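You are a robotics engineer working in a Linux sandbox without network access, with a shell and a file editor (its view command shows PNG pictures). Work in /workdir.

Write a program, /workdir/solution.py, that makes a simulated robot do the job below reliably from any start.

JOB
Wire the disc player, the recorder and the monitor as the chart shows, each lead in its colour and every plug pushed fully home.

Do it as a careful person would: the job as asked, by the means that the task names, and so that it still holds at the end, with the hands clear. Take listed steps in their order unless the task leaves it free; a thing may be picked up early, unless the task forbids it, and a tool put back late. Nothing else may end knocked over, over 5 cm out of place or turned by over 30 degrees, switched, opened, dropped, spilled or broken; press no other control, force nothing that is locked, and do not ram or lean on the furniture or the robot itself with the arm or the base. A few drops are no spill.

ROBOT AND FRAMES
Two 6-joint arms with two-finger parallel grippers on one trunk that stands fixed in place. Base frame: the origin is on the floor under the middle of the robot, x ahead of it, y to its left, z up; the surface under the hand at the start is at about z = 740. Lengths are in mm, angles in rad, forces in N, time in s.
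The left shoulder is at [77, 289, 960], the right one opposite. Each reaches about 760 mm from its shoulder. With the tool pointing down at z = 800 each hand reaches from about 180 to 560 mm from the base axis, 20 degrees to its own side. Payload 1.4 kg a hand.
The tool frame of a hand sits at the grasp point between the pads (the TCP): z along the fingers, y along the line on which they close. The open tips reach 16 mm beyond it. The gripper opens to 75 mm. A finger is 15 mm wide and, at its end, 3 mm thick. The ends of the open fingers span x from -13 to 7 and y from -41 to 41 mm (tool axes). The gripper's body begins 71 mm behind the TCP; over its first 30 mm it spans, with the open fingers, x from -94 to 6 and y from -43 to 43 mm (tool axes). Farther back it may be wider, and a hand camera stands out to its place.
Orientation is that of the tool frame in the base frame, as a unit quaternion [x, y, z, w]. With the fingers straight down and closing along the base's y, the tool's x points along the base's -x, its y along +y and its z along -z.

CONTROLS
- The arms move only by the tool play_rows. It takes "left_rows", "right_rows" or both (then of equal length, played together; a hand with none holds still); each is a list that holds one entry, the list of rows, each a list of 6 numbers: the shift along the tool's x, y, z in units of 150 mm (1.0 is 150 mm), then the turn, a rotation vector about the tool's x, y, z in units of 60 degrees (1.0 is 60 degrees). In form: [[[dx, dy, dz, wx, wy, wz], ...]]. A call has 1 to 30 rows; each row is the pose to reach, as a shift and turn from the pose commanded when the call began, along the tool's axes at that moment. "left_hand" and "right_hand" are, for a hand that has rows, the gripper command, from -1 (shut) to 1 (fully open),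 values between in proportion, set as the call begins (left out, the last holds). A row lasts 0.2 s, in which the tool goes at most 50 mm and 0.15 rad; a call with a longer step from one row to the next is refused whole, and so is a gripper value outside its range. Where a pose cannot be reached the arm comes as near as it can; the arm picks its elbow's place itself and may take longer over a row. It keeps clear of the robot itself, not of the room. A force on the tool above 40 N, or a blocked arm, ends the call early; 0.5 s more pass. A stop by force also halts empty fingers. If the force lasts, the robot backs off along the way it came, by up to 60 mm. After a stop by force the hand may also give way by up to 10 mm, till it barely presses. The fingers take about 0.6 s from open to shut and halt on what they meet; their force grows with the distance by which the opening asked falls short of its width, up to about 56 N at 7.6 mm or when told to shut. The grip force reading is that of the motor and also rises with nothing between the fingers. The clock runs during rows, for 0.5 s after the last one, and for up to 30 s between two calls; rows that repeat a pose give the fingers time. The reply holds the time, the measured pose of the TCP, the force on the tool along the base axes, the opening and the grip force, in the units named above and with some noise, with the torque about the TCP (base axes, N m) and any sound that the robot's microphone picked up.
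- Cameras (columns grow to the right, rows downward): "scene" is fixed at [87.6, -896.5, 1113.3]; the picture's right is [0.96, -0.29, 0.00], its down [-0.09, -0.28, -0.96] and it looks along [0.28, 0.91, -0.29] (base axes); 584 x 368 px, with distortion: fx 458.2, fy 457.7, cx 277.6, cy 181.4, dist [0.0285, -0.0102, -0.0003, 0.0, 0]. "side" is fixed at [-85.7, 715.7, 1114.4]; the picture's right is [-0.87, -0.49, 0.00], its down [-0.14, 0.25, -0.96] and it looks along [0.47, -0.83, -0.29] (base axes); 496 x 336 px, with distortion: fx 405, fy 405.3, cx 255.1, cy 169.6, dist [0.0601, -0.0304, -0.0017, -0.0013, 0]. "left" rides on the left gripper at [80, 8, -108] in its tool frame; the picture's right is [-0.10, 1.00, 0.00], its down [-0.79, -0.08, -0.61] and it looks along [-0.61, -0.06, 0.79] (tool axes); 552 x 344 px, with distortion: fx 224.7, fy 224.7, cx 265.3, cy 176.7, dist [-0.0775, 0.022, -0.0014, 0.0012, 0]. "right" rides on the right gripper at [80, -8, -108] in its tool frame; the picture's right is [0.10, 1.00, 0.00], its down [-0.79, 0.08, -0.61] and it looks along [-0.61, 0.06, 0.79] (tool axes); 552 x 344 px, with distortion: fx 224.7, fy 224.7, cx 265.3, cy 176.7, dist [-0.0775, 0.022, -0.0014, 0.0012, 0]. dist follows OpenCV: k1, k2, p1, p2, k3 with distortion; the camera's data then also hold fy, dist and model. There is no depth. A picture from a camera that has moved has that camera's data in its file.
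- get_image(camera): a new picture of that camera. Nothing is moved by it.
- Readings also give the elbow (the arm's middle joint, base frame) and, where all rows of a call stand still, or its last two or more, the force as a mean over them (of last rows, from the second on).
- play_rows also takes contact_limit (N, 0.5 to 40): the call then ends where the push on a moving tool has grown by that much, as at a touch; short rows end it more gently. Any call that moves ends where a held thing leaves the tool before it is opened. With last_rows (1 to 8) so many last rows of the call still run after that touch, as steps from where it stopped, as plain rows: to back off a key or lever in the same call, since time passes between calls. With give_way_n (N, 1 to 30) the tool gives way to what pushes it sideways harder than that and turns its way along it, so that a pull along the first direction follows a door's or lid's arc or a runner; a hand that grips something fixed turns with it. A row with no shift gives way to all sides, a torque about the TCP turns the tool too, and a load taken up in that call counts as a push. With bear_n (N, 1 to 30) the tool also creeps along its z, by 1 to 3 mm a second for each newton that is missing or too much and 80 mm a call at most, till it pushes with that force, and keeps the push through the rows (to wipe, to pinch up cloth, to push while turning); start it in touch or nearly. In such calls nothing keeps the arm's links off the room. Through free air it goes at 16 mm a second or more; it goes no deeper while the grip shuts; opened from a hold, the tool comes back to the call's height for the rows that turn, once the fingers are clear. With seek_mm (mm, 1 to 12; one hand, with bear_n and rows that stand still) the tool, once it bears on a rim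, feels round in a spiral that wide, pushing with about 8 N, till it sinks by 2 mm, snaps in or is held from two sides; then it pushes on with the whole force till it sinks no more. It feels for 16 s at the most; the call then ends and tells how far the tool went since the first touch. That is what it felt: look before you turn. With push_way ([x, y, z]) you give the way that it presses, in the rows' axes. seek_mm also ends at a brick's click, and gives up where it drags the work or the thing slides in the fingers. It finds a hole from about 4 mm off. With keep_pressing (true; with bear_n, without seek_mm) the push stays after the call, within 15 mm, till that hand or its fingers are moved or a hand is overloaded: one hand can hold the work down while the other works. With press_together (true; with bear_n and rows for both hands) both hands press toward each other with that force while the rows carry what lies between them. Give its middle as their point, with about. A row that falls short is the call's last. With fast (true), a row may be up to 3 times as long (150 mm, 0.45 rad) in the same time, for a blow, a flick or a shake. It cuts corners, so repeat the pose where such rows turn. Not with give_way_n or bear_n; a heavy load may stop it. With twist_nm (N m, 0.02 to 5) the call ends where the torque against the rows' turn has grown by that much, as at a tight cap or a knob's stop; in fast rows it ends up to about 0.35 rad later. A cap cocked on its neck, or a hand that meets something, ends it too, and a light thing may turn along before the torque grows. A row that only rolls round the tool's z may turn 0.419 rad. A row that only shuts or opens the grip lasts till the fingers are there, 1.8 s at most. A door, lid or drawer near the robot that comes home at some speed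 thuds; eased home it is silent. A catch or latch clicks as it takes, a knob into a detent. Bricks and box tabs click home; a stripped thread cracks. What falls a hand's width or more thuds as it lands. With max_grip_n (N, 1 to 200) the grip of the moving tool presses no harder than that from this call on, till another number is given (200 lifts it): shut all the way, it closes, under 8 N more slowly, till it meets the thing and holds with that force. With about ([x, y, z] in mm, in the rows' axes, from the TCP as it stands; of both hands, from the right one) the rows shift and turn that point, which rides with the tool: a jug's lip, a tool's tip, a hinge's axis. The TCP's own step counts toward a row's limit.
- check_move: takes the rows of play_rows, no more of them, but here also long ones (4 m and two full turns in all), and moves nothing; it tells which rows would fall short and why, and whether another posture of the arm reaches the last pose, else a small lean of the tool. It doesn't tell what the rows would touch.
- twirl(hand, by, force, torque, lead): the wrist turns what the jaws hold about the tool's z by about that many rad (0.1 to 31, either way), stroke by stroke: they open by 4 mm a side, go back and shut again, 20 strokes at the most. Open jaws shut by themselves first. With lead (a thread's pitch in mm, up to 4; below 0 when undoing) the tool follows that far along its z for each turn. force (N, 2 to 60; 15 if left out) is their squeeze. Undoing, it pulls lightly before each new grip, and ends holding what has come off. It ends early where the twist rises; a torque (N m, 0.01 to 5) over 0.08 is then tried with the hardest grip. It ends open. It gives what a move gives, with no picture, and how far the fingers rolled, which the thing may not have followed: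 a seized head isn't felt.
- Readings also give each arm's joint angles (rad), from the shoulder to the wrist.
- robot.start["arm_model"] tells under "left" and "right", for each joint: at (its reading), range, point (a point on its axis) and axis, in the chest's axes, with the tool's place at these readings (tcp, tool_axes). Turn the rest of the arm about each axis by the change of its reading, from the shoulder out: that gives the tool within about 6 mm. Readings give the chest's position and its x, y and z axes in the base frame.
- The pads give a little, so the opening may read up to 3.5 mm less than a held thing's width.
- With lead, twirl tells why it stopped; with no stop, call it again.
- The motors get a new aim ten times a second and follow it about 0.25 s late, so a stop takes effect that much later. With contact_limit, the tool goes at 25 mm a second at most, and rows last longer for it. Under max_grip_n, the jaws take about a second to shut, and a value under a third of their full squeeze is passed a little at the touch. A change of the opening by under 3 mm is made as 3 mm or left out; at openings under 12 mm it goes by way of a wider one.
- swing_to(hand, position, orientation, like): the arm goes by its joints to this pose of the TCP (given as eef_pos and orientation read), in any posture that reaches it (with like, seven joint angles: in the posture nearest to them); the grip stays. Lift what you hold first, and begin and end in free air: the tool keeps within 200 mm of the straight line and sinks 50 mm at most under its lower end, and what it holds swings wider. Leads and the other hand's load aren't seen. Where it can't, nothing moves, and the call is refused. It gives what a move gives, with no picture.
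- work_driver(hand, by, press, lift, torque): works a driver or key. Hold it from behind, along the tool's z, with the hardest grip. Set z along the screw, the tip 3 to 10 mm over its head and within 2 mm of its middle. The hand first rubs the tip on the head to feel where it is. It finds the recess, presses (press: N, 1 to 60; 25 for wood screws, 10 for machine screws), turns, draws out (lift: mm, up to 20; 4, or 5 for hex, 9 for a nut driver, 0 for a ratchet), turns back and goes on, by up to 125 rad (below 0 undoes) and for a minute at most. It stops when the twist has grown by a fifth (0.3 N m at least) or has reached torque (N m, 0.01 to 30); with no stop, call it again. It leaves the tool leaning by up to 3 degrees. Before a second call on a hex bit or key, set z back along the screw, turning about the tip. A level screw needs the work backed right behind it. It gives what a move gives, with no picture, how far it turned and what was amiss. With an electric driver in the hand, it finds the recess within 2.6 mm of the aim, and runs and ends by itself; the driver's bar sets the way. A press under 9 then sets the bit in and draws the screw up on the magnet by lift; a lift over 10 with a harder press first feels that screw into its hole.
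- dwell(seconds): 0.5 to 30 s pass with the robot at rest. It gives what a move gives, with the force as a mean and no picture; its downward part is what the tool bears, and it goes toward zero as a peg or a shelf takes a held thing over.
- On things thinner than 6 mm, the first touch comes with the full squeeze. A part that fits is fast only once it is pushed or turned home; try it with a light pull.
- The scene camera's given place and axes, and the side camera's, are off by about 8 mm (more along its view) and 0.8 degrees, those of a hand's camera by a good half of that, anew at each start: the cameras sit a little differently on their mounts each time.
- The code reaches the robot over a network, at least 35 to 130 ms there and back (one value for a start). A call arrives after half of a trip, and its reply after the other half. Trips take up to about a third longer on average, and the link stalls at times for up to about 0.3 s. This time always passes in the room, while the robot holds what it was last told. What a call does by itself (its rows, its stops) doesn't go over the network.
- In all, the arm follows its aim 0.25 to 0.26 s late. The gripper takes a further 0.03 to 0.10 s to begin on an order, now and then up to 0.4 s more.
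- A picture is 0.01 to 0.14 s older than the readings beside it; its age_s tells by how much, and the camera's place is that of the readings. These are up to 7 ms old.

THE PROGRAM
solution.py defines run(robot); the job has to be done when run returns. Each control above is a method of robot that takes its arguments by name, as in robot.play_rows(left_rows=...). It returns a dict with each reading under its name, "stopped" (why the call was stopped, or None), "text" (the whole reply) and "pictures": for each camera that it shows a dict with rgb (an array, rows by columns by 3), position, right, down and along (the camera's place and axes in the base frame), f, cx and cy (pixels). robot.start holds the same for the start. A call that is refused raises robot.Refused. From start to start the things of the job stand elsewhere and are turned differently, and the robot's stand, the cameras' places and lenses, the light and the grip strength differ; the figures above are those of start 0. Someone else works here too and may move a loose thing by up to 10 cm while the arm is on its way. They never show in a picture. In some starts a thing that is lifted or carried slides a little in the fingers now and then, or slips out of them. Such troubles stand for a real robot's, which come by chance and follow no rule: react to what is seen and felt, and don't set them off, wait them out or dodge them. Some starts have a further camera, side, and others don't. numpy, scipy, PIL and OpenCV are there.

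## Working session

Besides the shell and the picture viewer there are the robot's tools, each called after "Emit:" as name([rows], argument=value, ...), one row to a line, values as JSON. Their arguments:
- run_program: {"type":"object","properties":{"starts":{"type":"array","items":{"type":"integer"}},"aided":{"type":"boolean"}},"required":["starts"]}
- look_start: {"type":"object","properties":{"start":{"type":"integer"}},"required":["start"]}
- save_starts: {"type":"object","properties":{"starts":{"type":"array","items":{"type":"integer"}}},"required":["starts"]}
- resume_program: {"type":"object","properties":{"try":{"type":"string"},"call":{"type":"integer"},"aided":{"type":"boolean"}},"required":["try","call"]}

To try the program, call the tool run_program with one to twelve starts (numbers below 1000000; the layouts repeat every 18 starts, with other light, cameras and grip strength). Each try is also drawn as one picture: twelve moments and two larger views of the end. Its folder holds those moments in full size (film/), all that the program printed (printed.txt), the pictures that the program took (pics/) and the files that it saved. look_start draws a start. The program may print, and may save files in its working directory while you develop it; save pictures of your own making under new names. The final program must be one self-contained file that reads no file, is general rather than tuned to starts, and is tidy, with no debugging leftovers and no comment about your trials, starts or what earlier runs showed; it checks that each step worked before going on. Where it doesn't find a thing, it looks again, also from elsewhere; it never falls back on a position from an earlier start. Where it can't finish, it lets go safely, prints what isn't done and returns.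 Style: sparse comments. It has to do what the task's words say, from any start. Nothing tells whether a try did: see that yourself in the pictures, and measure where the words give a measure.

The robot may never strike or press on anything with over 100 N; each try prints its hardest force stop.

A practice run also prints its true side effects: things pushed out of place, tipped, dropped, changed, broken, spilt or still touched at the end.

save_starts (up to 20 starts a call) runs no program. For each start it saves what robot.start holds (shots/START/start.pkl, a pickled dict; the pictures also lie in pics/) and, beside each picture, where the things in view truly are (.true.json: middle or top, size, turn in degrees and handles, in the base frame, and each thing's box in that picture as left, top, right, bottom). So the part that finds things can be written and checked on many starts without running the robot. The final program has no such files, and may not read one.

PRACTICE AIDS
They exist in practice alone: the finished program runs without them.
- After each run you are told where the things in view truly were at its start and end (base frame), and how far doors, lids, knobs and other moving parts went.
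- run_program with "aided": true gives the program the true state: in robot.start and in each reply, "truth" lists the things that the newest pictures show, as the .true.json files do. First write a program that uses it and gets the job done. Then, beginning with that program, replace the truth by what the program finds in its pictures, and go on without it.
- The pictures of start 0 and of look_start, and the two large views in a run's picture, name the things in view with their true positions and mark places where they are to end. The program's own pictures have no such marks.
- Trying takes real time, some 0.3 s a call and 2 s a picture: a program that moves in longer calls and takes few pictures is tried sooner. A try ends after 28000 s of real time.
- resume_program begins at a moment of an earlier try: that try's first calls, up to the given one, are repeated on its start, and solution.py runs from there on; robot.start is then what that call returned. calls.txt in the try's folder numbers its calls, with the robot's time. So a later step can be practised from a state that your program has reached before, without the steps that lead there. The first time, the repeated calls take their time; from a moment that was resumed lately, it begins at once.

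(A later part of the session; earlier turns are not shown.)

```bash
cd /workdir; ls; ls w; wc -l w/*.py; cat w/core.py
```

```text
pics
runs
shots
solution.py
start0
w
__pycache__
a.png
b.png
ba0.pkl
ba0.py
ba1.py
ba2.pkl
ba2.py
c.png
cam.py
core.py
det.pkl
dev.py
fing0.py
fing1.py
job.py
kfit.py
kin.py
left_mean.png
lib.py
mont.py
mounts.pkl
ortho.py
panel.py
plugs.py
rect0.py
right_mean.png
show.py
stiff.py
t1.py
t2.py
t3.py
t4.py
t5.py
t6.py
t7.py
top.py
   55 w/ba0.py
   25 w/ba1.py
   52 w/ba2.py
    8 w/cam.py
  552 w/core.py
   52 w/dev.py
   16 w/fing0.py
   66 w/fing1.py
  318 w/job.py
   33 w/kfit.py
   30 w/kin.py
   34 w/lib.py
   16 w/mont.py
   27 w/ortho.py
   68 w/panel.py
  148 w/plugs.py
   24 w/rect0.py
   23 w/show.py
   14 w/stiff.py
   18 w/t1.py
   21 w/t2.py
   38 w/t3.py
   13 w/t4.py
    8 w/t5.py
   13 w/t6.py
   21 w/t7.py
   22 w/top.py
 1715 total
import itertools

import cv2
import numpy as np
from scipy.optimize import least_squares
from scipy.spatial.transform import Rotation

UP = np.array([0., 0., 1.])
JOINTS = [0, 1, 3, 4, 5, 6]


# ---------------------------------------------------------------- geometry

def turn(w):
    return cv2.Rodrigues(np.asarray(w, float))[0]


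def turn_of(R):
    return Rotation.from_matrix(R).as_rotvec()


def unit(v):
    return v / np.linalg.norm(v, axis=-1, keepdims=True)


def ahead(yaw):
    return np.array([np.cos(yaw), np.sin(yaw), 0.])


def tool_axes(yaw, pitch):
    """Fingers down, swung by pitch toward the heading yaw."""
    return turn([0, 0, yaw]) @ turn([0, -pitch, 0]) @ np.diag([-1., 1., -1.])


class View:
    """A picture with its lens, the camera's pose and the mask of what the fingers leave free."""

    def __init__(self, pic):
        self.rgb = pic['rgb'].astype(np.float32)
        self.f = np.array([pic['f'], pic.get('fy', pic['f'])])
        self.c = np.array([pic['cx'], pic['cy']])
        self.dist = np.array(pic.get('dist', np.zeros(5)), float)
        self.p = np.array(pic['position'], float)
        self.R = Rotation.from_matrix(np.array([pic['right'], pic['down'], pic['along']]).T).as_matrix()
        self.free = np.ones(self.rgb.shape[:2], np.float32)

    def pixels(self, X, pose=None):
        p, R = pose or (self.p, self.R)
        X = (X - p) @ R
        depth = np.maximum(X[..., 2], .4 * np.hypot(X[..., 0], X[..., 1]) + 1e-6)
        x, y = X[..., 0] / depth, X[..., 1] / depth
        k1, k2, p1, p2, k3 = self.dist
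        r2 = x * x + y * y
        d = 1 + r2 * (k1 + r2 * (k2 + r2 * k3))
        return np.stack([x * d + 2 * p1 * x * y + p2 * (r2 + 2 * x * x),
                         y * d + 2 * p2 * x * y + p1 * (r2 + 2 * y * y)], -1) * self.f + self.c

    def sample(self, X, image=None):
        at = self.pixels(X).astype(np.float32)
        return (cv2.remap(self.rgb if image is None else image, at, None, cv2.INTER_LINEAR),
                cv2.remap(self.free, at, None, cv2.INTER_LINEAR))


# ---------------------------------------------------------------- the front panels

INK = {'yellow': (205, 165, 35), 'white': (205, 205, 205), 'red': (185, 40, 35), 'black': (115, 130, 142)}
WORD_WIDTH = {'VIDEO': 24.5, 'AUDIO': 25.5, 'LEFT': 19.5, 'RIGHT': 24.5, 'ANT': 16.3, 'IN': 7.6, 'OUT': 16.5}
SOCKET_HEIGHT = 45.
DOTS = 2.


class Panel:
    """A drawing of a front panel: u runs right and v up from its first socket, in mm."""

    def __init__(self, name, face, ink, span, title, vent, sockets):
        self.name, self.span, self.sockets = name, span, sockets
        self.corner = np.array([span[0] - 10, 50])
        s = 8
        image = np.empty((100 * s, (span[1] - span[0] + 20) * s, 3), np.float32)
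        image[:] = face

        def at(u, v):
            return int((u - self.corner[0]) * s), int((self.corner[1] - v) * s)

        def write(text, u, v, width, height):
            m = np.zeros((160, 110 * len(text)), np.uint8)
            cv2.putText(m, text, (10, 120), cv2.FONT_HERSHEY_SIMPLEX, 4, 255, 17)
            x, y, w, h = cv2.boundingRect(m)
            m = cv2.resize(m[y:y + h, x:x + w], (int(width * s), int(height * s)), interpolation=cv2.INTER_AREA)
            x, y = at(u - width / 2, v + height / 2)
            part = image[y:y + m.shape[0], x:x + m.shape[1]]
            part += m[..., None] / 255 * (ink - part)

        self.marks = []
        for label, (u, colour) in sockets.items():
            hole = 3.1 if colour == 'black' else 2.1
            for r, shade in ((9, INK[colour]), (5, face), (hole + .8, (100, 102, 105)), (hole, (25, 25, 28))):
                cv2.circle(image, at(u, 0), int(r * s), shade, -1)
            for word, v in zip(label.split(), (22.5, 13.9)):
                write(word, u, v, WORD_WIDTH[word], 5.6)
            self.marks += [(u, 0, 11, 10.5), (u, 18, 14, 8)]
        u, v, width = title
        write(name, u, v, width, 7.4)
        self.marks += [(u + k * width / 4, v, width / 4 + 2, 6) for k in (-1, 1)]
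        if vent:
            for u in vent[0] + 6 * np.arange(12) - 33:
                cv2.rectangle(image, at(u - 1.2, vent[1] + 7), at(u + 1.2, vent[1] - 7), (30, 30, 30), -1)
            self.marks += [(vent[0] + k * 27, vent[1], 13, 9) for k in (-1, 1)]
        self.image = cv2.resize(image, None, fx=DOTS / s, fy=DOTS / s, interpolation=cv2.INTER_AREA)

    def cut(self, mark, blur):
        """The drawing around a mark, and the (u, v) of its first pixel."""
        u, v, a, b = mark
        x, y = int((u - a - self.corner[0]) * DOTS), int((self.corner[1] - v - b) * DOTS)
        part = self.image[y - 6:y + int(2 * b * DOTS) + 6, x - 6:x + int(2 * a * DOTS) + 6]
        part = cv2.GaussianBlur(part, (0, 0), blur[0] * DOTS, sigmaY=blur[1] * DOTS)[6:-6, 6:-6]
        return part, self.corner + np.array([x + .5, -y - .5]) / DOTS


PANELS = [
    Panel('DISC PLAYER', (130, 134, 140), (35, 35, 38), (-120, 114), (-79.6, -28.4, 74), (73.7, -28.7),
          {'VIDEO OUT': (0, 'yellow'), 'LEFT OUT': (40, 'white'), 'RIGHT OUT': (80, 'red')}),
    Panel('RECORDER', (32, 38, 48), (190, 190, 190), (-33, 333), (4.4, -26.6, 55), None,
          {'VIDEO IN': (0, 'yellow'), 'LEFT IN': (40, 'white'), 'RIGHT IN': (80, 'red'), 'ANT IN': (145, 'black'),
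           'VIDEO OUT': (210, 'yellow'), 'AUDIO OUT': (250, 'white'), 'ANT OUT': (295, 'black')}),
    Panel('MONITOR', (175, 165, 140), (40, 38, 35), (-23, 187), (5.6, -28.3, 47), (150.4, -28.2),
          {'ANT IN': (0, 'black'), 'VIDEO IN': (41, 'yellow'), 'AUDIO IN': (80.5, 'white'),
           'VIDEO OUT': (136.5, 'yellow')}),
]


def on_panel(place, u, v):
    x, y, yaw, z = place
    u, v = np.broadcast_arrays(u, v)
    return np.stack([x + u * np.sin(yaw), y - u * np.cos(yaw), z + v], -1)


def likeness(image, free, pattern, least=.55):
    """Normalised colour correlation over the free pixels only."""
    def corr(a, b):
        return cv2.matchTemplate(np.ascontiguousarray(a), np.ascontiguousarray(b), cv2.TM_CCORR)

    one = np.ones(pattern.shape[:2], np.float32)
    n = np.maximum(corr(free, one), 1e-3)
    image, pattern = image - image.mean((0, 1)), pattern - pattern.mean((0, 1))
    seen = image * free[..., None]
    both, a, b = corr(seen, pattern), corr((seen * image).sum(2), one), corr(free, (pattern ** 2).sum(2))
    for k in range(3):
        sa, sb = corr(seen[..., k], one), corr(free, pattern[..., k])
        both, a, b = both - sa * sb / n, a - sa * sa / n, b - sb * sb / n
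    return np.where(n > least * one.size, both / np.sqrt(np.maximum(a, n) * np.maximum(b, n)), -1)


def match_marks(view, d, place, margin):
    """Rings and print of panel d, found near where place puts them: (d, u, v, pixel, score)."""
    found, m = [], int(margin * DOTS)
    for mark in PANELS[d].marks:
        u, v = mark[:2]
        px = view.pixels(on_panel(place, u + np.array([0, 1, 0]), v + np.array([0, 0, 1])))
        scale = np.linalg.norm(px[1:] - px[0], axis=1)
        if scale.min() < .3 or (px[0] < 0).any() or (px[0] > view.free.shape[::-1]).any():
            continue
        pattern, first = PANELS[d].cut(mark, .7 / scale)
        h, w = pattern.shape[:2]
        image, free = view.sample(on_panel(place, *np.meshgrid(first[0] + np.arange(-m, w + m) / DOTS,
                                                               first[1] - np.arange(-m, h + m) / DOTS)))
        if free.mean() < .2:
            continue
        score = likeness(image, free, pattern)
        j, i = np.unravel_index(score.argmax(), score.shape)
        if not (0 < min(i, j) and max(i, j) < 2 * m) or score[j, i] < .7 or score[j - 1:j + 2, i - 1:i + 2].min() < 0:
            continue
        di, dj = ((a - c) / 2 / min(a - 2 * b + c, -1e-9) for a, b, c in (score[j, i - 1:i + 2], score[j - 1:j + 2, i]))
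        pixel = view.pixels(on_panel(place, u + (i + di - m) / DOTS, v - (j + dj - m) / DOTS))
        found.append((d, u, v, pixel, score[j, i]))
    return found


def socket_candidates(view, d, z):
    """The best-looking spots for each socket of panel d anywhere in the picture: (score, u, point)."""
    U, V = np.meshgrid(np.arange(-450., 450), np.arange(90., -90, -1))
    best = {}
    for x in (465, 510, 560, 615):
        k = (x - view.p[0]) / (520 - view.p[0])
        place = (x, view.p[1], 0, view.p[2] + (z - view.p[2]) * k)
        image, free = view.sample(on_panel(place, U, V))
        for u, _ in PANELS[d].sockets.values():
            pattern = cv2.resize(PANELS[d].cut((u, 7.5, 14, 18.5), (1, 1.2))[0], None, fx=1 / DOTS, fy=1 / DOTS)
            score = cv2.matchTemplate(image, pattern, cv2.TM_CCOEFF_NORMED)
            score *= cv2.erode(free, np.ones((15, 15)))[26:26 + score.shape[0], 14:14 + score.shape[1]]
            for _ in range(2):
                j, i = np.unravel_index(score.argmax(), score.shape)
                best.setdefault(u, []).append((score[j, i], u, on_panel(place, U[j, i] + 13.5, V[j, i] - 25.5)))
                score[max(j - 12, 0):j + 12, max(i - 12, 0):i + 12] = 0
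    out = []
    for spots in best.values():
        kept = []
        for spot in sorted(spots, key=lambda s: -s[0]):
            if spot[0] > .55 and all(np.linalg.norm(view.pixels(spot[2]) - view.pixels(k[2])) > 6 for k in kept):
                kept.append(spot)
        out += kept[:2]
    return out


# ---------------------------------------------------------------- the fingers in the hand's picture

# Tool frame, y counted from the pad's face: the outer edge on the camera's side, and the pad's far edge.
FINGER_BACK = np.array([(9, 2.55, 8.8), (9, 6.7, -14.2), (9, 12.2, -27.2), (9, 18.5, -42.2), (9, 22.3, -52.2),
                        (9, 22.6, -59.2)])
FINGER_FRONT = np.array([(-9.5, 0, 7.8), (-17.7, 0, -2.2), (-29.7, .5, -17.2), (-43.4, 1.5, -32.2)])
FINGER_TIP = np.array([9, 1, 12.4])


def finger_points(points, side, width):
    return (points + [0, width / 2, 0]) * [1, side, 1]


def fit_mount(views, mount):
    """The camera's true pose on the hand, from the outline of the fingers in (view, opening) pairs."""
    def pose(x):
        return mount[0] + x[:3], mount[1] @ turn(x[3:] / 100)

    outlines = []
    for view, width in views:
        spots = []
        for side in (-1, 1):
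            for line, out in ((FINGER_BACK, side), (FINGER_FRONT, -side))[:1 + (width > 50)]:
                line = finger_points(line, side, width)
                spots += [(a + (b - a) * t, b - a, (0, out, 0)) for a, b in zip(line, line[1:])
                          for t in (.1, .3, .5, .7, .9)]
            spots += [(finger_points(FINGER_TIP, side, width), (0, 1, 0), (0, 0, 1))] * 4
        outlines.append((view, cv2.GaussianBlur(view.rgb, (0, 0), .7).max(2), *map(np.array, zip(*spots))))
    x = np.zeros(6)
    for reach in (20, 14, 9, 6, 4, 3, 2):
        edges = []
        for view, grey, X, along, out in outlines:
            p = view.pixels(X, pose(x))
            normal = unit(view.pixels(X + unit(along), pose(x)) - p)[:, ::-1] * [1, -1]
            normal *= np.sign(((view.pixels(X + out, pose(x)) - p) * normal).sum(1))[:, None]
            s = np.arange(-reach - 1, reach + 1.01, .25)
            line = cv2.remap(grey, (p[:, None] + normal[:, None] * s[:, None]).astype(np.float32), None, cv2.INTER_LINEAR)
            rise, inside = line[:, 8:] - line[:, :-8], line[:, :-8]
            k = (rise / (inside + 5) / (1 + np.maximum(inside - 60, 0) / 10)).argmax(1)
            rise = rise * (abs(np.arange(rise.shape[1]) - k[:, None]) < 8)
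            top = np.maximum(rise - .7 * rise.max(1, keepdims=True), 0) + 1e-9
            edges.append((view, X, normal, p + normal * (top @ s[4:-4] / top.sum(1))[:, None],
                          np.clip(rise.max(1) / 25, 0, 1)))

        def misfit(x):
            r = np.concatenate([((v.pixels(X, pose(x)) - e) * n).sum(1) * w for v, X, n, e, w in edges])
            c = .25 * reach
            return np.r_[np.sign(r) * c * np.sqrt(np.log1p((r / c) ** 2)) / .5, x / [4, 4, 4, .5, .5, .5]]

        fit = least_squares(misfit, x, method='lm', diff_step=None)
        x = fit.x
    weight = np.concatenate([e[4] for e in edges])
    return pose(x), np.average(abs(fit.fun[:-6]) < 1.2 * weight, weights=weight)


def finger_mask(view, mount, width):
    mask = np.zeros(view.free.shape, np.uint8)

    def fill(points):
        cv2.fillConvexPoly(mask, cv2.convexHull(np.round(view.pixels(points, mount)).astype(np.int32)), 1)

    back = np.vstack([FINGER_TIP, FINGER_BACK, (9, 23, -72)])
    front = np.array([(0, 0, 12.4), (-9, 0, 8.8), (-27, 0, -14.2), (-39, 0, -27.2), (-52, 0, -42.2), (-65, 0, -52.2),
                      (-80, 0, -59.2), (-90, 0, -72)])
    for side in (-1, 1):
        for k in range(len(back) - 1):
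            fill(finger_points(np.vstack([back[k:k + 2], back[k:k + 2] * [1, 0, 1], front[k:k + 2]]), side, width))
    fill(np.array([(x, y, z) for x in (9, -90) for y in (-50, 50) for z in (-62, -105)]))
    return 1 - cv2.dilate(mask, np.ones((3, 3))).astype(np.float32)


# ---------------------------------------------------------------- one arm

STIFFNESS = np.array([80., 80, 80, 10, 10, 10])


class Arm:
    """Kinematics and joint-level control of one arm through the rows of play_rows."""

    def __init__(self, robot, side):
        self.robot, self.side, self.sign = robot, side, 1 if side == 'left' else -1
        start, model = robot.start, robot.start['arm_model'][side]
        chest, axes = np.array(start['chest position']), np.array(start['chest axes']).T
        self.zero, self.limits = np.array(model['at'])[JOINTS], np.array(model['range'])[JOINTS]
        self.points = np.array(model['point'])[JOINTS] @ axes.T + chest
        self.axes = unit(np.array(model['axis'])[JOINTS] @ axes.T)
        self.home = axes @ model['tcp'] + chest, Rotation.from_matrix(axes @ np.array(model['tool_axes']).T).as_matrix()
        self.q, self.play = self.zero.copy(), np.zeros(6)
        self.order = self.q.copy()
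        self.lag = np.array([-np.ones(6), np.ones(6)])
        self.mounts, self.mount = [], None
        self.read(start)

    def chain(self, q):
        """The tool's pose, and each joint's point and axis."""
        R, t, points, axes = np.eye(3), np.zeros(3), [], []
        for point, axis, angle in zip(self.points, self.axes, q - self.zero):
            points.append(R @ point + t)
            axes.append(R @ axis)
            R = R @ turn(axis * angle)
            t = points[-1] - R @ point
        return R @ self.home[0] + t, R @ self.home[1], np.array(points), np.array(axes)

    def jacobian(self, q, point=np.zeros(3)):
        p, R, points, axes = self.chain(q)
        return np.vstack([np.cross(axes, p + R @ point - points).T, axes.T])

    def solve(self, p, R, q, model=None):
        for _ in range(30):
            p1, R1 = (model or self.chain)(q)[:2]
            J = self.jacobian(q) * np.repeat([1, 200], 3)[:, None]
            step = np.linalg.solve(J.T @ J + np.eye(6), J.T @ np.r_[p - p1, 200 * turn_of(R @ R1.T)])
            q = q + step * min(1, .4 / (abs(step).max() + 1e-12))
            if abs(step).max() < 1e-4:
                break
        return q

    def weight(self, q):
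        """The rough torque of gravity on each joint, N m."""
        p, R, points, axes = self.chain(q)
        masses = np.array([0, 1.4, 1., .45, .4, .75])
        centres = np.array([points[0], points[1:3].mean(0), points[2:4].mean(0), points[4], points[5],
                            p + R @ [-35, 0, -90]])
        return np.array([axes[j] @ np.cross(masses[j:] @ (centres[j:] - points[j]), -9.81e-3 * UP) for j in range(6)])

    def slack(self, q):
        """How far an order must lead each joint to overcome its friction."""
        return np.array([.007, .002, .002, .013, .013, .012]) + np.array([0, .0019, .0026, .004, 0, 0]) * abs(self.weight(q))

    def told_mount(self, view, p, R):
        """The camera's pose on the hand as the robot believes it to be."""
        self.mounts.append(np.r_[(view.p - p) @ R, turn_of(R.T @ view.R)])
        mount = np.median(self.mounts, 0)
        return mount[:3], turn(mount[3:])

    def read(self, reply):
        self.reply = reply
        self.width = reply[self.side + '_width']
        self.note(np.array(reply[self.side + '_joint angles'])[JOINTS])

    def note(self, q):
        self.play = np.clip(self.play + (q - self.q) / .0035, -1, 1)
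        self.q = q

    def send(self, orders, opening=None, **options):
        """Play joint orders as rows; steps that are too long are split."""
        path = [self.order]
        for q in np.clip(orders, *(self.limits + [.01, -.01]).T):
            (p0, R0), (p1, R1) = self.chain(path[-1])[:2], self.chain(q)[:2]
            n = int(max(np.linalg.norm(p1 - p0) / 44, np.linalg.norm(turn_of(R0.T @ R1)) / .13)) + 1
            path += list(np.linspace(path[-1], q, n + 1)[1:])
        if opening is not None:
            options[self.side + '_hand'] = float(np.clip(opening / 37.55 - 1, -1, 1))
        for k in range(1, len(path), 30):
            p0, R0 = self.chain(self.order)[:2]
            rows = [np.r_[(p - p0) @ R0 / 150, turn_of(R0.T @ R) * 3 / np.pi].tolist()
                    for p, R, _, _ in map(self.chain, path[k:k + 30])]
            self.read(self.robot.play_rows(**{self.side + '_rows': [rows]}, **options))
            self.order = path[k:k + 30][-1]
            if self.reply['stopped']:
                self.order = self.q.copy()
                return False
        return True

    def lead(self, q, way):
        return np.where(way > 0, self.lag[1], self.lag[0]) * self.slack(q)

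    def follow(self, path, opening=None, rest=1, learn=True, **options):
        """Go through joint positions, leading each joint by its friction, which is learnt in free air."""
        lead, way, last, orders = self.order - self.q, np.zeros(6), self.q, []
        for q in path:
            moves = abs(q - last) > 6e-4
            way[moves] = np.sign(q - last)[moves]
            last = np.where(moves, q, last)
            orders.append(q + np.where(way == 0, lead, self.lead(q, way)))
        done = self.send(orders + orders[-1:] * rest, opening, **options)
        if done and learn:
            felt = (self.order - self.q) / self.slack(self.q)
            for k, s in enumerate((-1, 1)):
                self.lag[k] += .6 * (way == s) * (s * np.clip(s * felt, 0, 2.5) - self.lag[k])
        return done

    def reaches(self, p, R, model=None):
        """The margin, in rad, by which the arm can take this pose."""
        heading = np.arctan2(*(p - self.points[0])[1::-1]) * self.axes[0, 2]
        q = self.solve(p, R, np.array([heading, .6, 1.2, .4, 1.57, 0]), model)
        if np.linalg.norm((model or self.chain)(q)[0] - p) > 1:
            return -1.
        return min((q - self.limits[:, 0] - [0, 0, .45, 0, 0, 0]).min(), (self.limits[:, 1] - q).min())


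# ---------------------------------------------------------------- where things truly are

class World:
    """A Kalman filter over the panels' places and the errors of both arms, fed by the hand cameras."""

    # offsets, play, sag, base tilt, mount, and what remains of the camera's pose
    ARM_SPREAD = np.r_[.025, .02, .025, .05, .05, .05, [.003] * 6, .001, .001, .002, .01, .01, .003, .012, .012,
                       [2.5] * 3, [.007] * 3, [.7] * 3, [.004] * 3]

    def __init__(self):
        self.x = np.r_[520, 280, 0, 520, 150, 0, 520, -230, 0, 740 + SOCKET_HEIGHT, np.zeros(64)]
        self.P = np.diag(np.r_[[60, 300, .2] * 3, 1.5, self.ARM_SPREAD, self.ARM_SPREAD] ** 2)
        self.known = [False] * 3
        self.seen_at = {}

    @property
    def table(self):
        return self.x[9] - SOCKET_HEIGHT

    def place(self, d, x=None):
        x = self.x if x is None else x
        return (*x[3 * d:3 * d + 3], x[9])

    def socket(self, d, label):
        return on_panel(self.place(d), PANELS[d].sockets[label][0], 0.), ahead(self.place(d)[2])

    def clearance(self, X):
        """How far points lie in front of the row of devices."""
        corners = np.array([on_panel(self.place(d), u, 0.) for d in range(3) for u in PANELS[d].span])
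        corners = corners[np.argsort(corners[:, 1])]
        beyond = np.maximum(np.maximum(corners[0, 1] - X[..., 1], X[..., 1] - corners[-1, 1]), 0)
        return np.interp(X[..., 1], corners[:, 1], corners[:, 0]) - X[..., 0] + beyond

    @staticmethod
    def part(arm):
        return slice(10, 42) if arm.side == 'left' else slice(42, 74)

    def camera(self, arm, q, x=None, slopes=False):
        e = (self.x if x is None else x)[self.part(arm)]
        weight = arm.weight(q)
        p, R, points, axes = arm.chain(q + e[:6] + e[6:12] * arm.play + e[12:18] * weight)
        tilt, rest, base = turn([*e[18:20], 0]), turn(e[29:32]), arm.points[0]
        tcp = base + tilt @ (p - base) + e[26:29]
        R = rest @ tilt @ R
        p, Rc = tcp + R @ (arm.mount[0] + e[20:23]), R @ arm.mount[1] @ turn(e[23:26])
        if not slopes:
            return p, Rc

        def about(axes, point):
            return np.vstack([np.cross(axes, p - point).T, axes.T])

        joints, zero = about(axes, points), np.zeros((3, 3))
        return (p, Rc), np.hstack([joints, joints * arm.play, joints * weight, about(np.eye(3)[:2], base),
                                   np.vstack([R, zero]), np.vstack([zero, Rc]), np.vstack([np.eye(3), zero]),
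                                   about(np.eye(3), tcp)])

    def tool(self, arm, q=None):
        p, R = self.camera(arm, arm.q if q is None else q)
        R = R @ arm.mount[1].T
        return p - R @ arm.mount[0], R

    def age(self, arm, doubt=1.):
        """Forget the remainder of the last picture as the arm moves on."""
        moved = abs(arm.q - self.seen_at.get(arm.side, arm.q + 1)).max()
        self.seen_at[arm.side] = arm.q
        keep = .85 * np.exp(-moved / .15)
        k = np.arange(74)[self.part(arm)][26:]
        self.x[k] *= keep
        self.P[k] *= keep
        self.P[:, k] *= keep
        self.P[k, k] += (1 - keep ** 2) * (doubt * self.ARM_SPREAD[26:]) ** 2
        self.P[range(9), range(9)] += np.tile([.1, .1, .0004], 3) ** 2

    def update(self, arm, view, marks, guess=None, noise=.3):
        """The state and covariance that the marks lead to, and which marks agree with it."""
        x = self.x.copy() if guess is None else guess
        d, u, v, seen, score = map(np.array, zip(*marks))
        rows = np.arange(len(d))
        for soft in (30, 10, 4, 2, 1.2, 1):
            pose, slopes = self.camera(arm, arm.q, x, True)
            yaw = x[3 * d + 2]
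            X = on_panel((x[3 * d], x[3 * d + 1], yaw, x[9]), u, v)
            px = view.pixels(X, pose)
            G = np.stack([view.pixels(X + e * .01, pose) - px for e in np.eye(3)], -1) * 100
            H = np.zeros((len(d), 2, 74))
            H[rows, :, 3 * d], H[rows, :, 3 * d + 1], H[:, :, 9] = G[..., 0], G[..., 1], G[..., 2]
            H[rows, :, 3 * d + 2] = G[..., 0] * (u * np.cos(yaw))[:, None] + G[..., 1] * (u * np.sin(yaw))[:, None]
            H[:, :, self.part(arm)] = np.concatenate([-G, np.cross(G, (X - pose[0])[:, None])], -1) @ slopes
            miss = np.linalg.norm(seen - px, axis=1)
            spread = noise * np.where(v == 0, 1, 1.4) * (1 + 5 * np.maximum(.9 - score, 0))
            H = H.reshape(-1, 74)
            S = H @ self.P @ H.T + np.diag(np.repeat(spread ** 2 * (1 + (miss / soft) ** 2) ** 2, 2))
            gain = np.linalg.solve(S, H @ self.P).T
            x = self.x + gain @ ((seen - px).ravel() + H @ (x - self.x))
        P = self.P - gain @ H @ self.P
        return x, (P + P.T) / 2, miss < 1.3

    def track(self, arm, view, panels, x=None, margins=(6,)):
        """Match the panels' marks and fit the state to them, without adopting it."""
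        x, P, marks = self.x if x is None else x, self.P, []
        for margin in margins:
            view.p, view.R = self.camera(arm, arm.q, x)
            marks = [m for d in panels for m in match_marks(view, d, self.place(d, x), margin)]
            if len(marks) < 2:
                return self.x, self.P, []
            x, P, good = self.update(arm, view, marks, x.copy())
            marks = list(itertools.compress(marks, good))
        return x, P, marks

    def search(self, arm, view, d):
        """Look for panel d anywhere in the picture."""
        view.p, view.R = self.camera(arm, arm.q)
        pairs = []
        for a, b in itertools.combinations(socket_candidates(view, d, self.x[9]), 2):
            gap = (a[2] - view.p) / (a[2] - view.p)[0] - (b[2] - view.p) / (b[2] - view.p)[0]
            if a[1] != b[1] and abs(gap[2]) < .35 * abs(gap[1]) and 400 < view.p[0] + (b[1] - a[1]) / gap[1] < 700:
                pairs.append((a[0] + b[0], (b[1] - a[1]) / gap[1],
                              [(d, s[1], 0, view.pixels(s[2]), 1) for s in (a, b)], a))
        best = None
        for _, depth, marks, a in sorted(pairs, key=lambda p: -p[0])[:6]:
            x = self.x.copy()
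            spot = view.p + (a[2] - view.p) / (a[2] - view.p)[0] * depth
            x[3 * d:3 * d + 3] = spot[0], spot[1] + a[1], 0
            eye = view.p, view.R
            x = self.update(arm, view, marks, x, 1.)[0]
            x, P, marks = self.track(arm, view, [d], x, (10, 6, 3))
            view.p, view.R = eye
            worth = sum(m[4] > .8 for m in marks)
            if worth >= 6 and (best is None or worth > best[0]):
                best = worth, x, P
        if best:
            _, self.x, self.P = best
            self.known[d] = True

    def loosen(self, d, by):
        """Allow for device d having slid."""
        k = np.arange(3 * d, 3 * d + 3)
        self.P[k, k] += (by * np.array([1, .5, .003])) ** 2

    def observe(self, arm, view, doubt=1., search=False):
        """Take in a hand picture; afterwards the view has its true pose and the marks that were seen."""
        self.age(arm, doubt)
        view.marks = []
        panels = [d for d in range(3) if self.known[d]]
        k = np.arange(74)[self.part(arm)][:6]
        if search and self.P[k, k].max() > .03 ** 2:
            for d in (1, 0, 2):
                self.search(arm, view, d)
        else:
            x, P, marks = self.track(arm, view, panels, margins=(12, 4) if search or doubt > 1 else (5,))
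            if len(marks) >= 2:
                self.x, self.P = x, P
            for d in range(3):
                if search and not self.known[d]:
                    self.search(arm, view, d)
            view.marks = marks
        view.p, view.R = self.camera(arm, arm.q)
```

```bash
cd /workdir; cat w/job.py
```

```text
from plugs import *
import copy
from scipy.optimize import linear_sum_assignment

# ---------------------------------------------------------------- the job

CHART = [('red', (0, 'RIGHT OUT'), (1, 'RIGHT IN')),
         ('white', (1, 'AUDIO OUT'), (2, 'AUDIO IN')),
         ('white', (0, 'LEFT OUT'), (1, 'LEFT IN')),
         ('yellow', (0, 'VIDEO OUT'), (1, 'VIDEO IN')),
         ('black', (1, 'ANT OUT'), (2, 'ANT IN')),
         ('yellow', (1, 'VIDEO OUT'), (2, 'VIDEO IN'))]
PITCH = np.radians(28)
OPEN = 26.
GIVE = .33
GRIP = np.array([.85, 0, 11.45])
AXIS = tool_axes(0, PITCH)[0]


class Failed(Exception):
    pass


class Lead:
    def __init__(self, colour, *sockets):
        self.colour, self.sockets = colour, sockets
        self.open = list(sockets)
        self.plugs = []


def merged(plugs):
    """One entry for each plug from several pictures, the best seen first."""
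    out = []
    for plug in sorted(plugs, key=lambda p: -p.worth):
        same = [p for p in out if p.colour == plug.colour and np.linalg.norm(p.centre - plug.centre) < 20]
        if same:
            same[0].worth += plug.worth
        else:
            out.append(plug)
    return sorted(out, key=lambda p: -p.worth)


class Job:
    def __init__(self, robot):
        self.robot, self.world = robot, World()
        self.arms = [Arm(robot, side) for side in ('left', 'right')]
        self.leads = [Lead(*link) for link in CHART]
        for arm in self.arms:
            view = View(robot.start['pictures'][arm.side])
            arm.mount, _ = fit_mount([(view, arm.width)], arm.told_mount(view, *arm.home))

    def note(self, *words):
        pass

    # ------------------------------------------------------------ seeing and moving

    def look(self, arm, world=None, **options):
        view = View(self.robot.get_image(camera=arm.side)['pictures'][arm.side])
        p, R = arm.told_mount(view, *arm.chain(arm.q)[:2])
        R = view.R @ R.T
        arm.note(arm.solve(view.p - R @ p, R, arm.q))
        view.free = finger_mask(view, arm.mount, arm.width)
        (world or self.world).observe(arm, view, **options)
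        return view

    def joints(self, arm, p, R, q=None):
        return arm.solve(p, R, arm.q if q is None else q, lambda q: self.world.tool(arm, q))

    def move(self, arm, poses, opening=None, step=36., **options):
        """Go straight through the true poses, slowing down at the end."""
        poses = [self.world.tool(arm)] + poses
        turns = [turn_of(a[1].T @ b[1]) for a, b in zip(poses, poses[1:])]
        ends = np.cumsum([0] + [max(np.linalg.norm(b[0] - a[0]), 330 * np.linalg.norm(w), 1e-3)
                                for a, b, w in zip(poses, poses[1:], turns)])
        path, q, s = [], arm.q, 0.
        while s < ends[-1]:
            k = np.searchsorted(ends, s, 'right') - 1
            s = min(s + np.clip(.65 * (ends[-1] - s), 2.5, step), ends[k + 1])
            t = (s - ends[k]) / (ends[k + 1] - ends[k])
            q = self.joints(arm, poses[k][0] + t * (poses[k + 1][0] - poses[k][0]), poses[k][1] @ turn(turns[k] * t), q)
            path.append(q)
        return arm.follow(path, opening, **options)

    def travel(self, arm, p, R, opening=None, height=110., **options):
        """Up, across in front of the devices, and down to the pose."""
        self.make_room(arm, p)
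        p0, R0 = self.world.tool(arm)
        p, z = np.array(p, float), self.world.table + height
        a, b = p0 + UP * max(z - p0[2], 0), p + UP * max(z - p[2], 0)
        poses = [(a, R0)]
        n = int(np.linalg.norm(b - a) / 40) + 1
        for t in np.arange(1, n + 1) / n:
            spot = a + (b - a) * t
            if t < 1 and all(self.world.known):
                spot[0] -= max(60 - self.world.clearance(spot + np.outer([-45, 0, 45], [0, 1, 0])).min(), 0)
            poses.append((spot, R0 @ turn(turn_of(R0.T @ R) * t)))
        return self.move(arm, poses + [(p, R)], opening, **options)

    def make_room(self, arm, p):
        other = self.arms[arm is self.arms[0]]
        if other.sign * (self.world.tool(other)[0][1] - p[1]) < 330:
            self.park(other)

    def park(self, arm):
        if abs(self.world.tool(arm)[0] - [290, 400 * arm.sign, 930]).max() > 40:
            self.travel(arm, [290, 400 * arm.sign, 930], tool_axes(0, 0), 0)

    def survey(self):
        """Find the three panels, and with them the errors of both arms."""
        for arm in self.arms:
            for spot, yaw, pitch, opening in (([320, 40, 870], 0, 25, 75), ([330, 230, 860], 10, 25, 0),
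                                              ([310, 400, 900], 0, 12, 75)):
                self.travel(arm, np.array(spot) * [1, arm.sign, 1], tool_axes(*np.radians([yaw * arm.sign, pitch])),
                            opening, rest=2)
                self.look(arm, search=True)
        if not all(self.world.known):
            raise Failed('a device was not found')

    def sight(self, colours, ys):
        """The plugs seen from above the table at these y."""
        found = []
        for y in ys:
            arm = self.arms[int(y < 0)]
            self.travel(arm, [300, y, 920], tool_axes(0, 0), 0, rest=2)
            found += lying_plugs(self.look(arm), self.world, colours)
        return merged(found)

    def find_leads(self):
        found = self.sight(COLOURS, (-400, -250, -90, 90, 250, 400))
        self.note('found', found)
        for colour in COLOURS:
            leads = sorted((lead for lead in self.leads if lead.colour == colour), key=lambda lead: lead.sockets[0][0])
            plugs = sorted([p for p in found if p.colour == colour][:2 * len(leads)], key=lambda p: -p.centre[1])
            if len(plugs) < 2 * len(leads):
                raise Failed('the %s plugs were not found' % colour)
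            for k, lead in enumerate(leads):
                lead.plugs = plugs[2 * k:2 * k + 2]

    def refind(self, lead, around):
        """Look again for the lead's loose plugs, telling them from those of its twin."""
        twins = [p for other in self.leads if other is not lead and other.colour == lead.colour for p in other.plugs]
        found = []
        for offset in (0, 120, -120, 260, -260):
            found = merged(found + self.sight([lead.colour], [np.clip(around + offset, -450, 450)]))
            old = lead.plugs + twins
            cost = np.full((len(old), len(found) + len(old)), 120.)
            cost[:len(lead.plugs)] = 60
            for i, j in itertools.product(range(len(old)), range(len(found))):
                gap = np.linalg.norm(old[i].centre - found[j].centre)
                cost[i, j] = (min(.2 * gap, 35) if i < len(lead.plugs) else gap) + 20 / (1 + 2 * found[j].worth)
            picks = linear_sum_assignment(cost)[1]
            self.note('refind', found, picks)
            if (picks[:len(lead.plugs)] < len(found)).all():
                for plug, j in zip(old, picks):
                    if j < len(found):
                        plug.centre, plug.yaw = found[j].centre, found[j].yaw
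                return
        raise Failed('a %s plug was not found' % lead.colour)

    # ------------------------------------------------------------ taking a plug

    def grasp_pose(self, plug, lift=0.):
        R = tool_axes(plug.yaw, PITCH)
        return np.r_[plug.centre[:2], self.world.table + RADIUS + lift] - R @ GRIP, R

    def socket_pose(self, socket, tip, axis, depth, lift=0.):
        """The pose that sets the pin's tip so deep in the socket."""
        spot, way = self.world.socket(*socket)
        R = tool_axes(self.world.place(socket[0])[2], PITCH)
        R = turn(np.cross(R @ axis, way)) @ R
        return spot + way * depth + UP * lift - R @ tip, R

    def take(self, arm, plug):
        """Grip the plug with the fingertips on the table. Gives its centre in the tool frame."""
        for _ in range(3):
            self.travel(arm, *self.grasp_pose(plug, 45), OPEN, rest=2)
            view = self.look(arm)
            seen = (lying_plugs(view, self.world, [plug.colour], plug.centre, 22, plug.yaw)
                    or lying_plugs(view, self.world, [plug.colour], plug.centre, 60))
            self.note('seen', seen)
            if not seen:
                return None
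            best = max(seen, key=lambda p: p.worth)
            there = np.linalg.norm(best.centre - plug.centre) < 15 and np.cos(best.yaw - plug.yaw) > .9
            plug.centre, plug.yaw = best.centre, best.yaw
            if there or arm.reaches(*self.grasp_pose(plug)) < .05:
                break
        if not there:
            return None
        self.move(arm, [self.grasp_pose(plug, 14)], rest=2)
        seen = lying_plugs(self.look(arm), self.world, [plug.colour], plug.centre, 18, plug.yaw)
        self.note('seen', seen)
        if seen and seen[0].worth > .2:
            plug.centre, plug.yaw = seen[0].centre, seen[0].yaw
        self.move(arm, [self.grasp_pose(plug, -2.5)], step=6, learn=False)
        p, R = self.world.tool(arm)
        arm.send([arm.q] * 4, 0)
        self.look(arm)
        if not 8 < arm.width < 14:
            return None
        return GRIP + AXIS * (AXIS @ ((plug.centre - p) @ R - GRIP))

    def put_down(self, arm, plug, spot, yaw):
        plug.centre, plug.yaw = np.r_[spot, plug.centre[2]], yaw
        self.travel(arm, *self.grasp_pose(plug, 8), height=70.)
        self.move(arm, [self.grasp_pose(plug, -1)], step=5, learn=False)
        self.let_go(arm)

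    def let_go(self, arm):
        arm.send([arm.q] * 3, OPEN)
        p, R = self.world.tool(arm)
        self.move(arm, [(p + UP * 20 - R @ AXIS * 3, R), (p + UP * 45 - R @ AXIS * 25, R)], rest=2)

    # ------------------------------------------------------------ plugging in

    def offset(self, arm, socket, tip, world=None):
        """The pin's tip from the socket: depth, left, up."""
        world = world or self.world
        (p, R), (spot, way) = world.tool(arm), world.socket(*socket)
        return np.array([way, np.cross(UP, way), UP]) @ (p + R @ tip - spot)

    def seen_offset(self, arm, socket, tip):
        """The same from a picture, which holds when the arm bends or the device slides."""
        world = copy.deepcopy(self.world)
        world.loosen(socket[0], 8)
        self.look(arm, world, doubt=2)
        return self.offset(arm, socket, tip, world)

    def press(self, arm, socket, tip, axis, force):
        """Push along the socket with this force. Gives the depth by the joints' readings."""
        depth = self.offset(arm, socket, tip)[0] - GIVE * force
        q = self.joints(arm, *self.socket_pose(socket, tip, axis, depth + 4))
        way = np.sign(self.joints(arm, *self.socket_pose(socket, tip, axis, depth + 14), q) - q)
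        load = arm.jacobian(q, tip)[:3].T @ self.world.socket(*socket)[1] * force / 1000 / STIFFNESS
        arm.send([q + arm.lead(q, way) + load] * 2)
        return self.offset(arm, socket, tip)[0] - GIVE * force

    def relax(self, arm):
        arm.send([(arm.q + arm.order) / 2, arm.q, arm.q])

    def plug_in(self, arm, socket, colour, centre, axis):
        tip, home = centre + axis * TIP[colour], TIP[colour] - 18.5
        spot, way = self.world.socket(*socket)
        R = tool_axes(self.world.place(socket[0])[2], .1)
        self.travel(arm, spot - way * 75 + UP * 25 - R @ tip, R, height=85., rest=2)
        self.look(arm)
        for depth, lift in ((-25, 0), (-9, 0)):
            poses = [self.socket_pose(socket, tip, axis, -32, 15)] * (depth < -20)
            self.move(arm, poses + [self.socket_pose(socket, tip, axis, depth)], step=25 if poses else 8)
            self.look(arm)
            self.note('offset', self.offset(arm, socket, tip))
        self.move(arm, [self.socket_pose(socket, tip, axis, -4)], step=8)
        heard, felt, stall = False, None, None
        for force in np.r_[0, 2, 4, 6:27:1.5]:
            before, felt = felt, self.press(arm, socket, tip, axis, force)
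            heard = 'snap' in arm.reply['text']
            self.note('push', force, round(felt, 1), arm.reply[arm.side + '_wrist_force'])
            if force == 6 or heard or (force > 6 and (felt - before > 1.5 or force > 25)):
                seen = self.seen_offset(arm, socket, tip)
                stall = seen[0] if stall is None else stall
                self.note('    seen', seen, 'slid', round(felt - seen[0], 1))
                if heard or seen[0] > stall + 3.3 or felt - seen[0] > 5 or seen[0] < home - 11:
                    break
        if heard or seen[0] > stall + 3.3:
            self.press(arm, socket, tip, axis, force)
        self.relax(arm)
        self.world.loosen(socket[0], 3 + abs(felt - seen[0]))
        self.look(arm, doubt=2)
        self.note('RESULT', socket, 'heard' if heard else 'silent', 'force', force, 'stall %.1f' % stall, 'end', self.offset(arm, socket, tip), 'slid %.1f' % (felt - seen[0]))

    def choose(self, lead):
        """The next plug, its socket, and the arm for both; the plugs do not pass each other."""
        options = []
        for plug, socket, arm in itertools.product(lead.plugs, lead.open, self.arms):
            pose = self.socket_pose(socket, GRIP + AXIS * TIP[lead.colour], AXIS, 12)
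            grasp, insert = arm.reaches(*self.grasp_pose(plug)), arm.reaches(*pose)
            cost = 3000 * (grasp < .1) + 1000 * (insert < .1) - 50 * min(grasp, insert, .7)
            if len(lead.open) == 2:
                mate, = [p for p in lead.plugs if p is not plug]
                side = 1 if socket == lead.sockets[0] else -1
                cost += np.linalg.norm(mate.centre - pose[0])
                cost += 500 * (side * (plug.centre[1] - mate.centre[1]) < 0) + 400 * (side * (pose[0][1] - mate.centre[1]) < 45)
            options.append((cost, plug, socket, arm, insert >= .1))
        return min(options, key=lambda o: o[0])[1:]

    def wire(self, lead):
        for _ in range(6):
            if not lead.open:
                break
            ys = [p.centre[1] for p in lead.plugs] + [self.world.socket(*s)[0][1] for s in lead.sockets if s not in lead.open]
            self.refind(lead, np.mean(ys))
            plug, socket, arm, direct = self.choose(lead)
            self.note('next', plug, socket, arm.side, direct)
            centre = self.take(arm, plug)
            if centre is None:
                self.let_go(arm)
                continue
            self.note('held', centre, arm.width)
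            if not direct:
                self.put_down(arm, plug, [370, -60 * arm.sign], 0)
                continue
            self.plug_in(arm, socket, lead.colour, centre, AXIS)
            self.let_go(arm)
            self.look(arm)
            lead.open.remove(socket)
            lead.plugs.remove(plug)

    def work(self):
        self.survey()
        self.find_leads()
        for lead in self.leads:
            try:
                self.wire(lead)
            except Failed as why:
                print(why)
        self.sight([], (250, 100, -100, -250))
        for arm in self.arms:
            self.park(arm)
```

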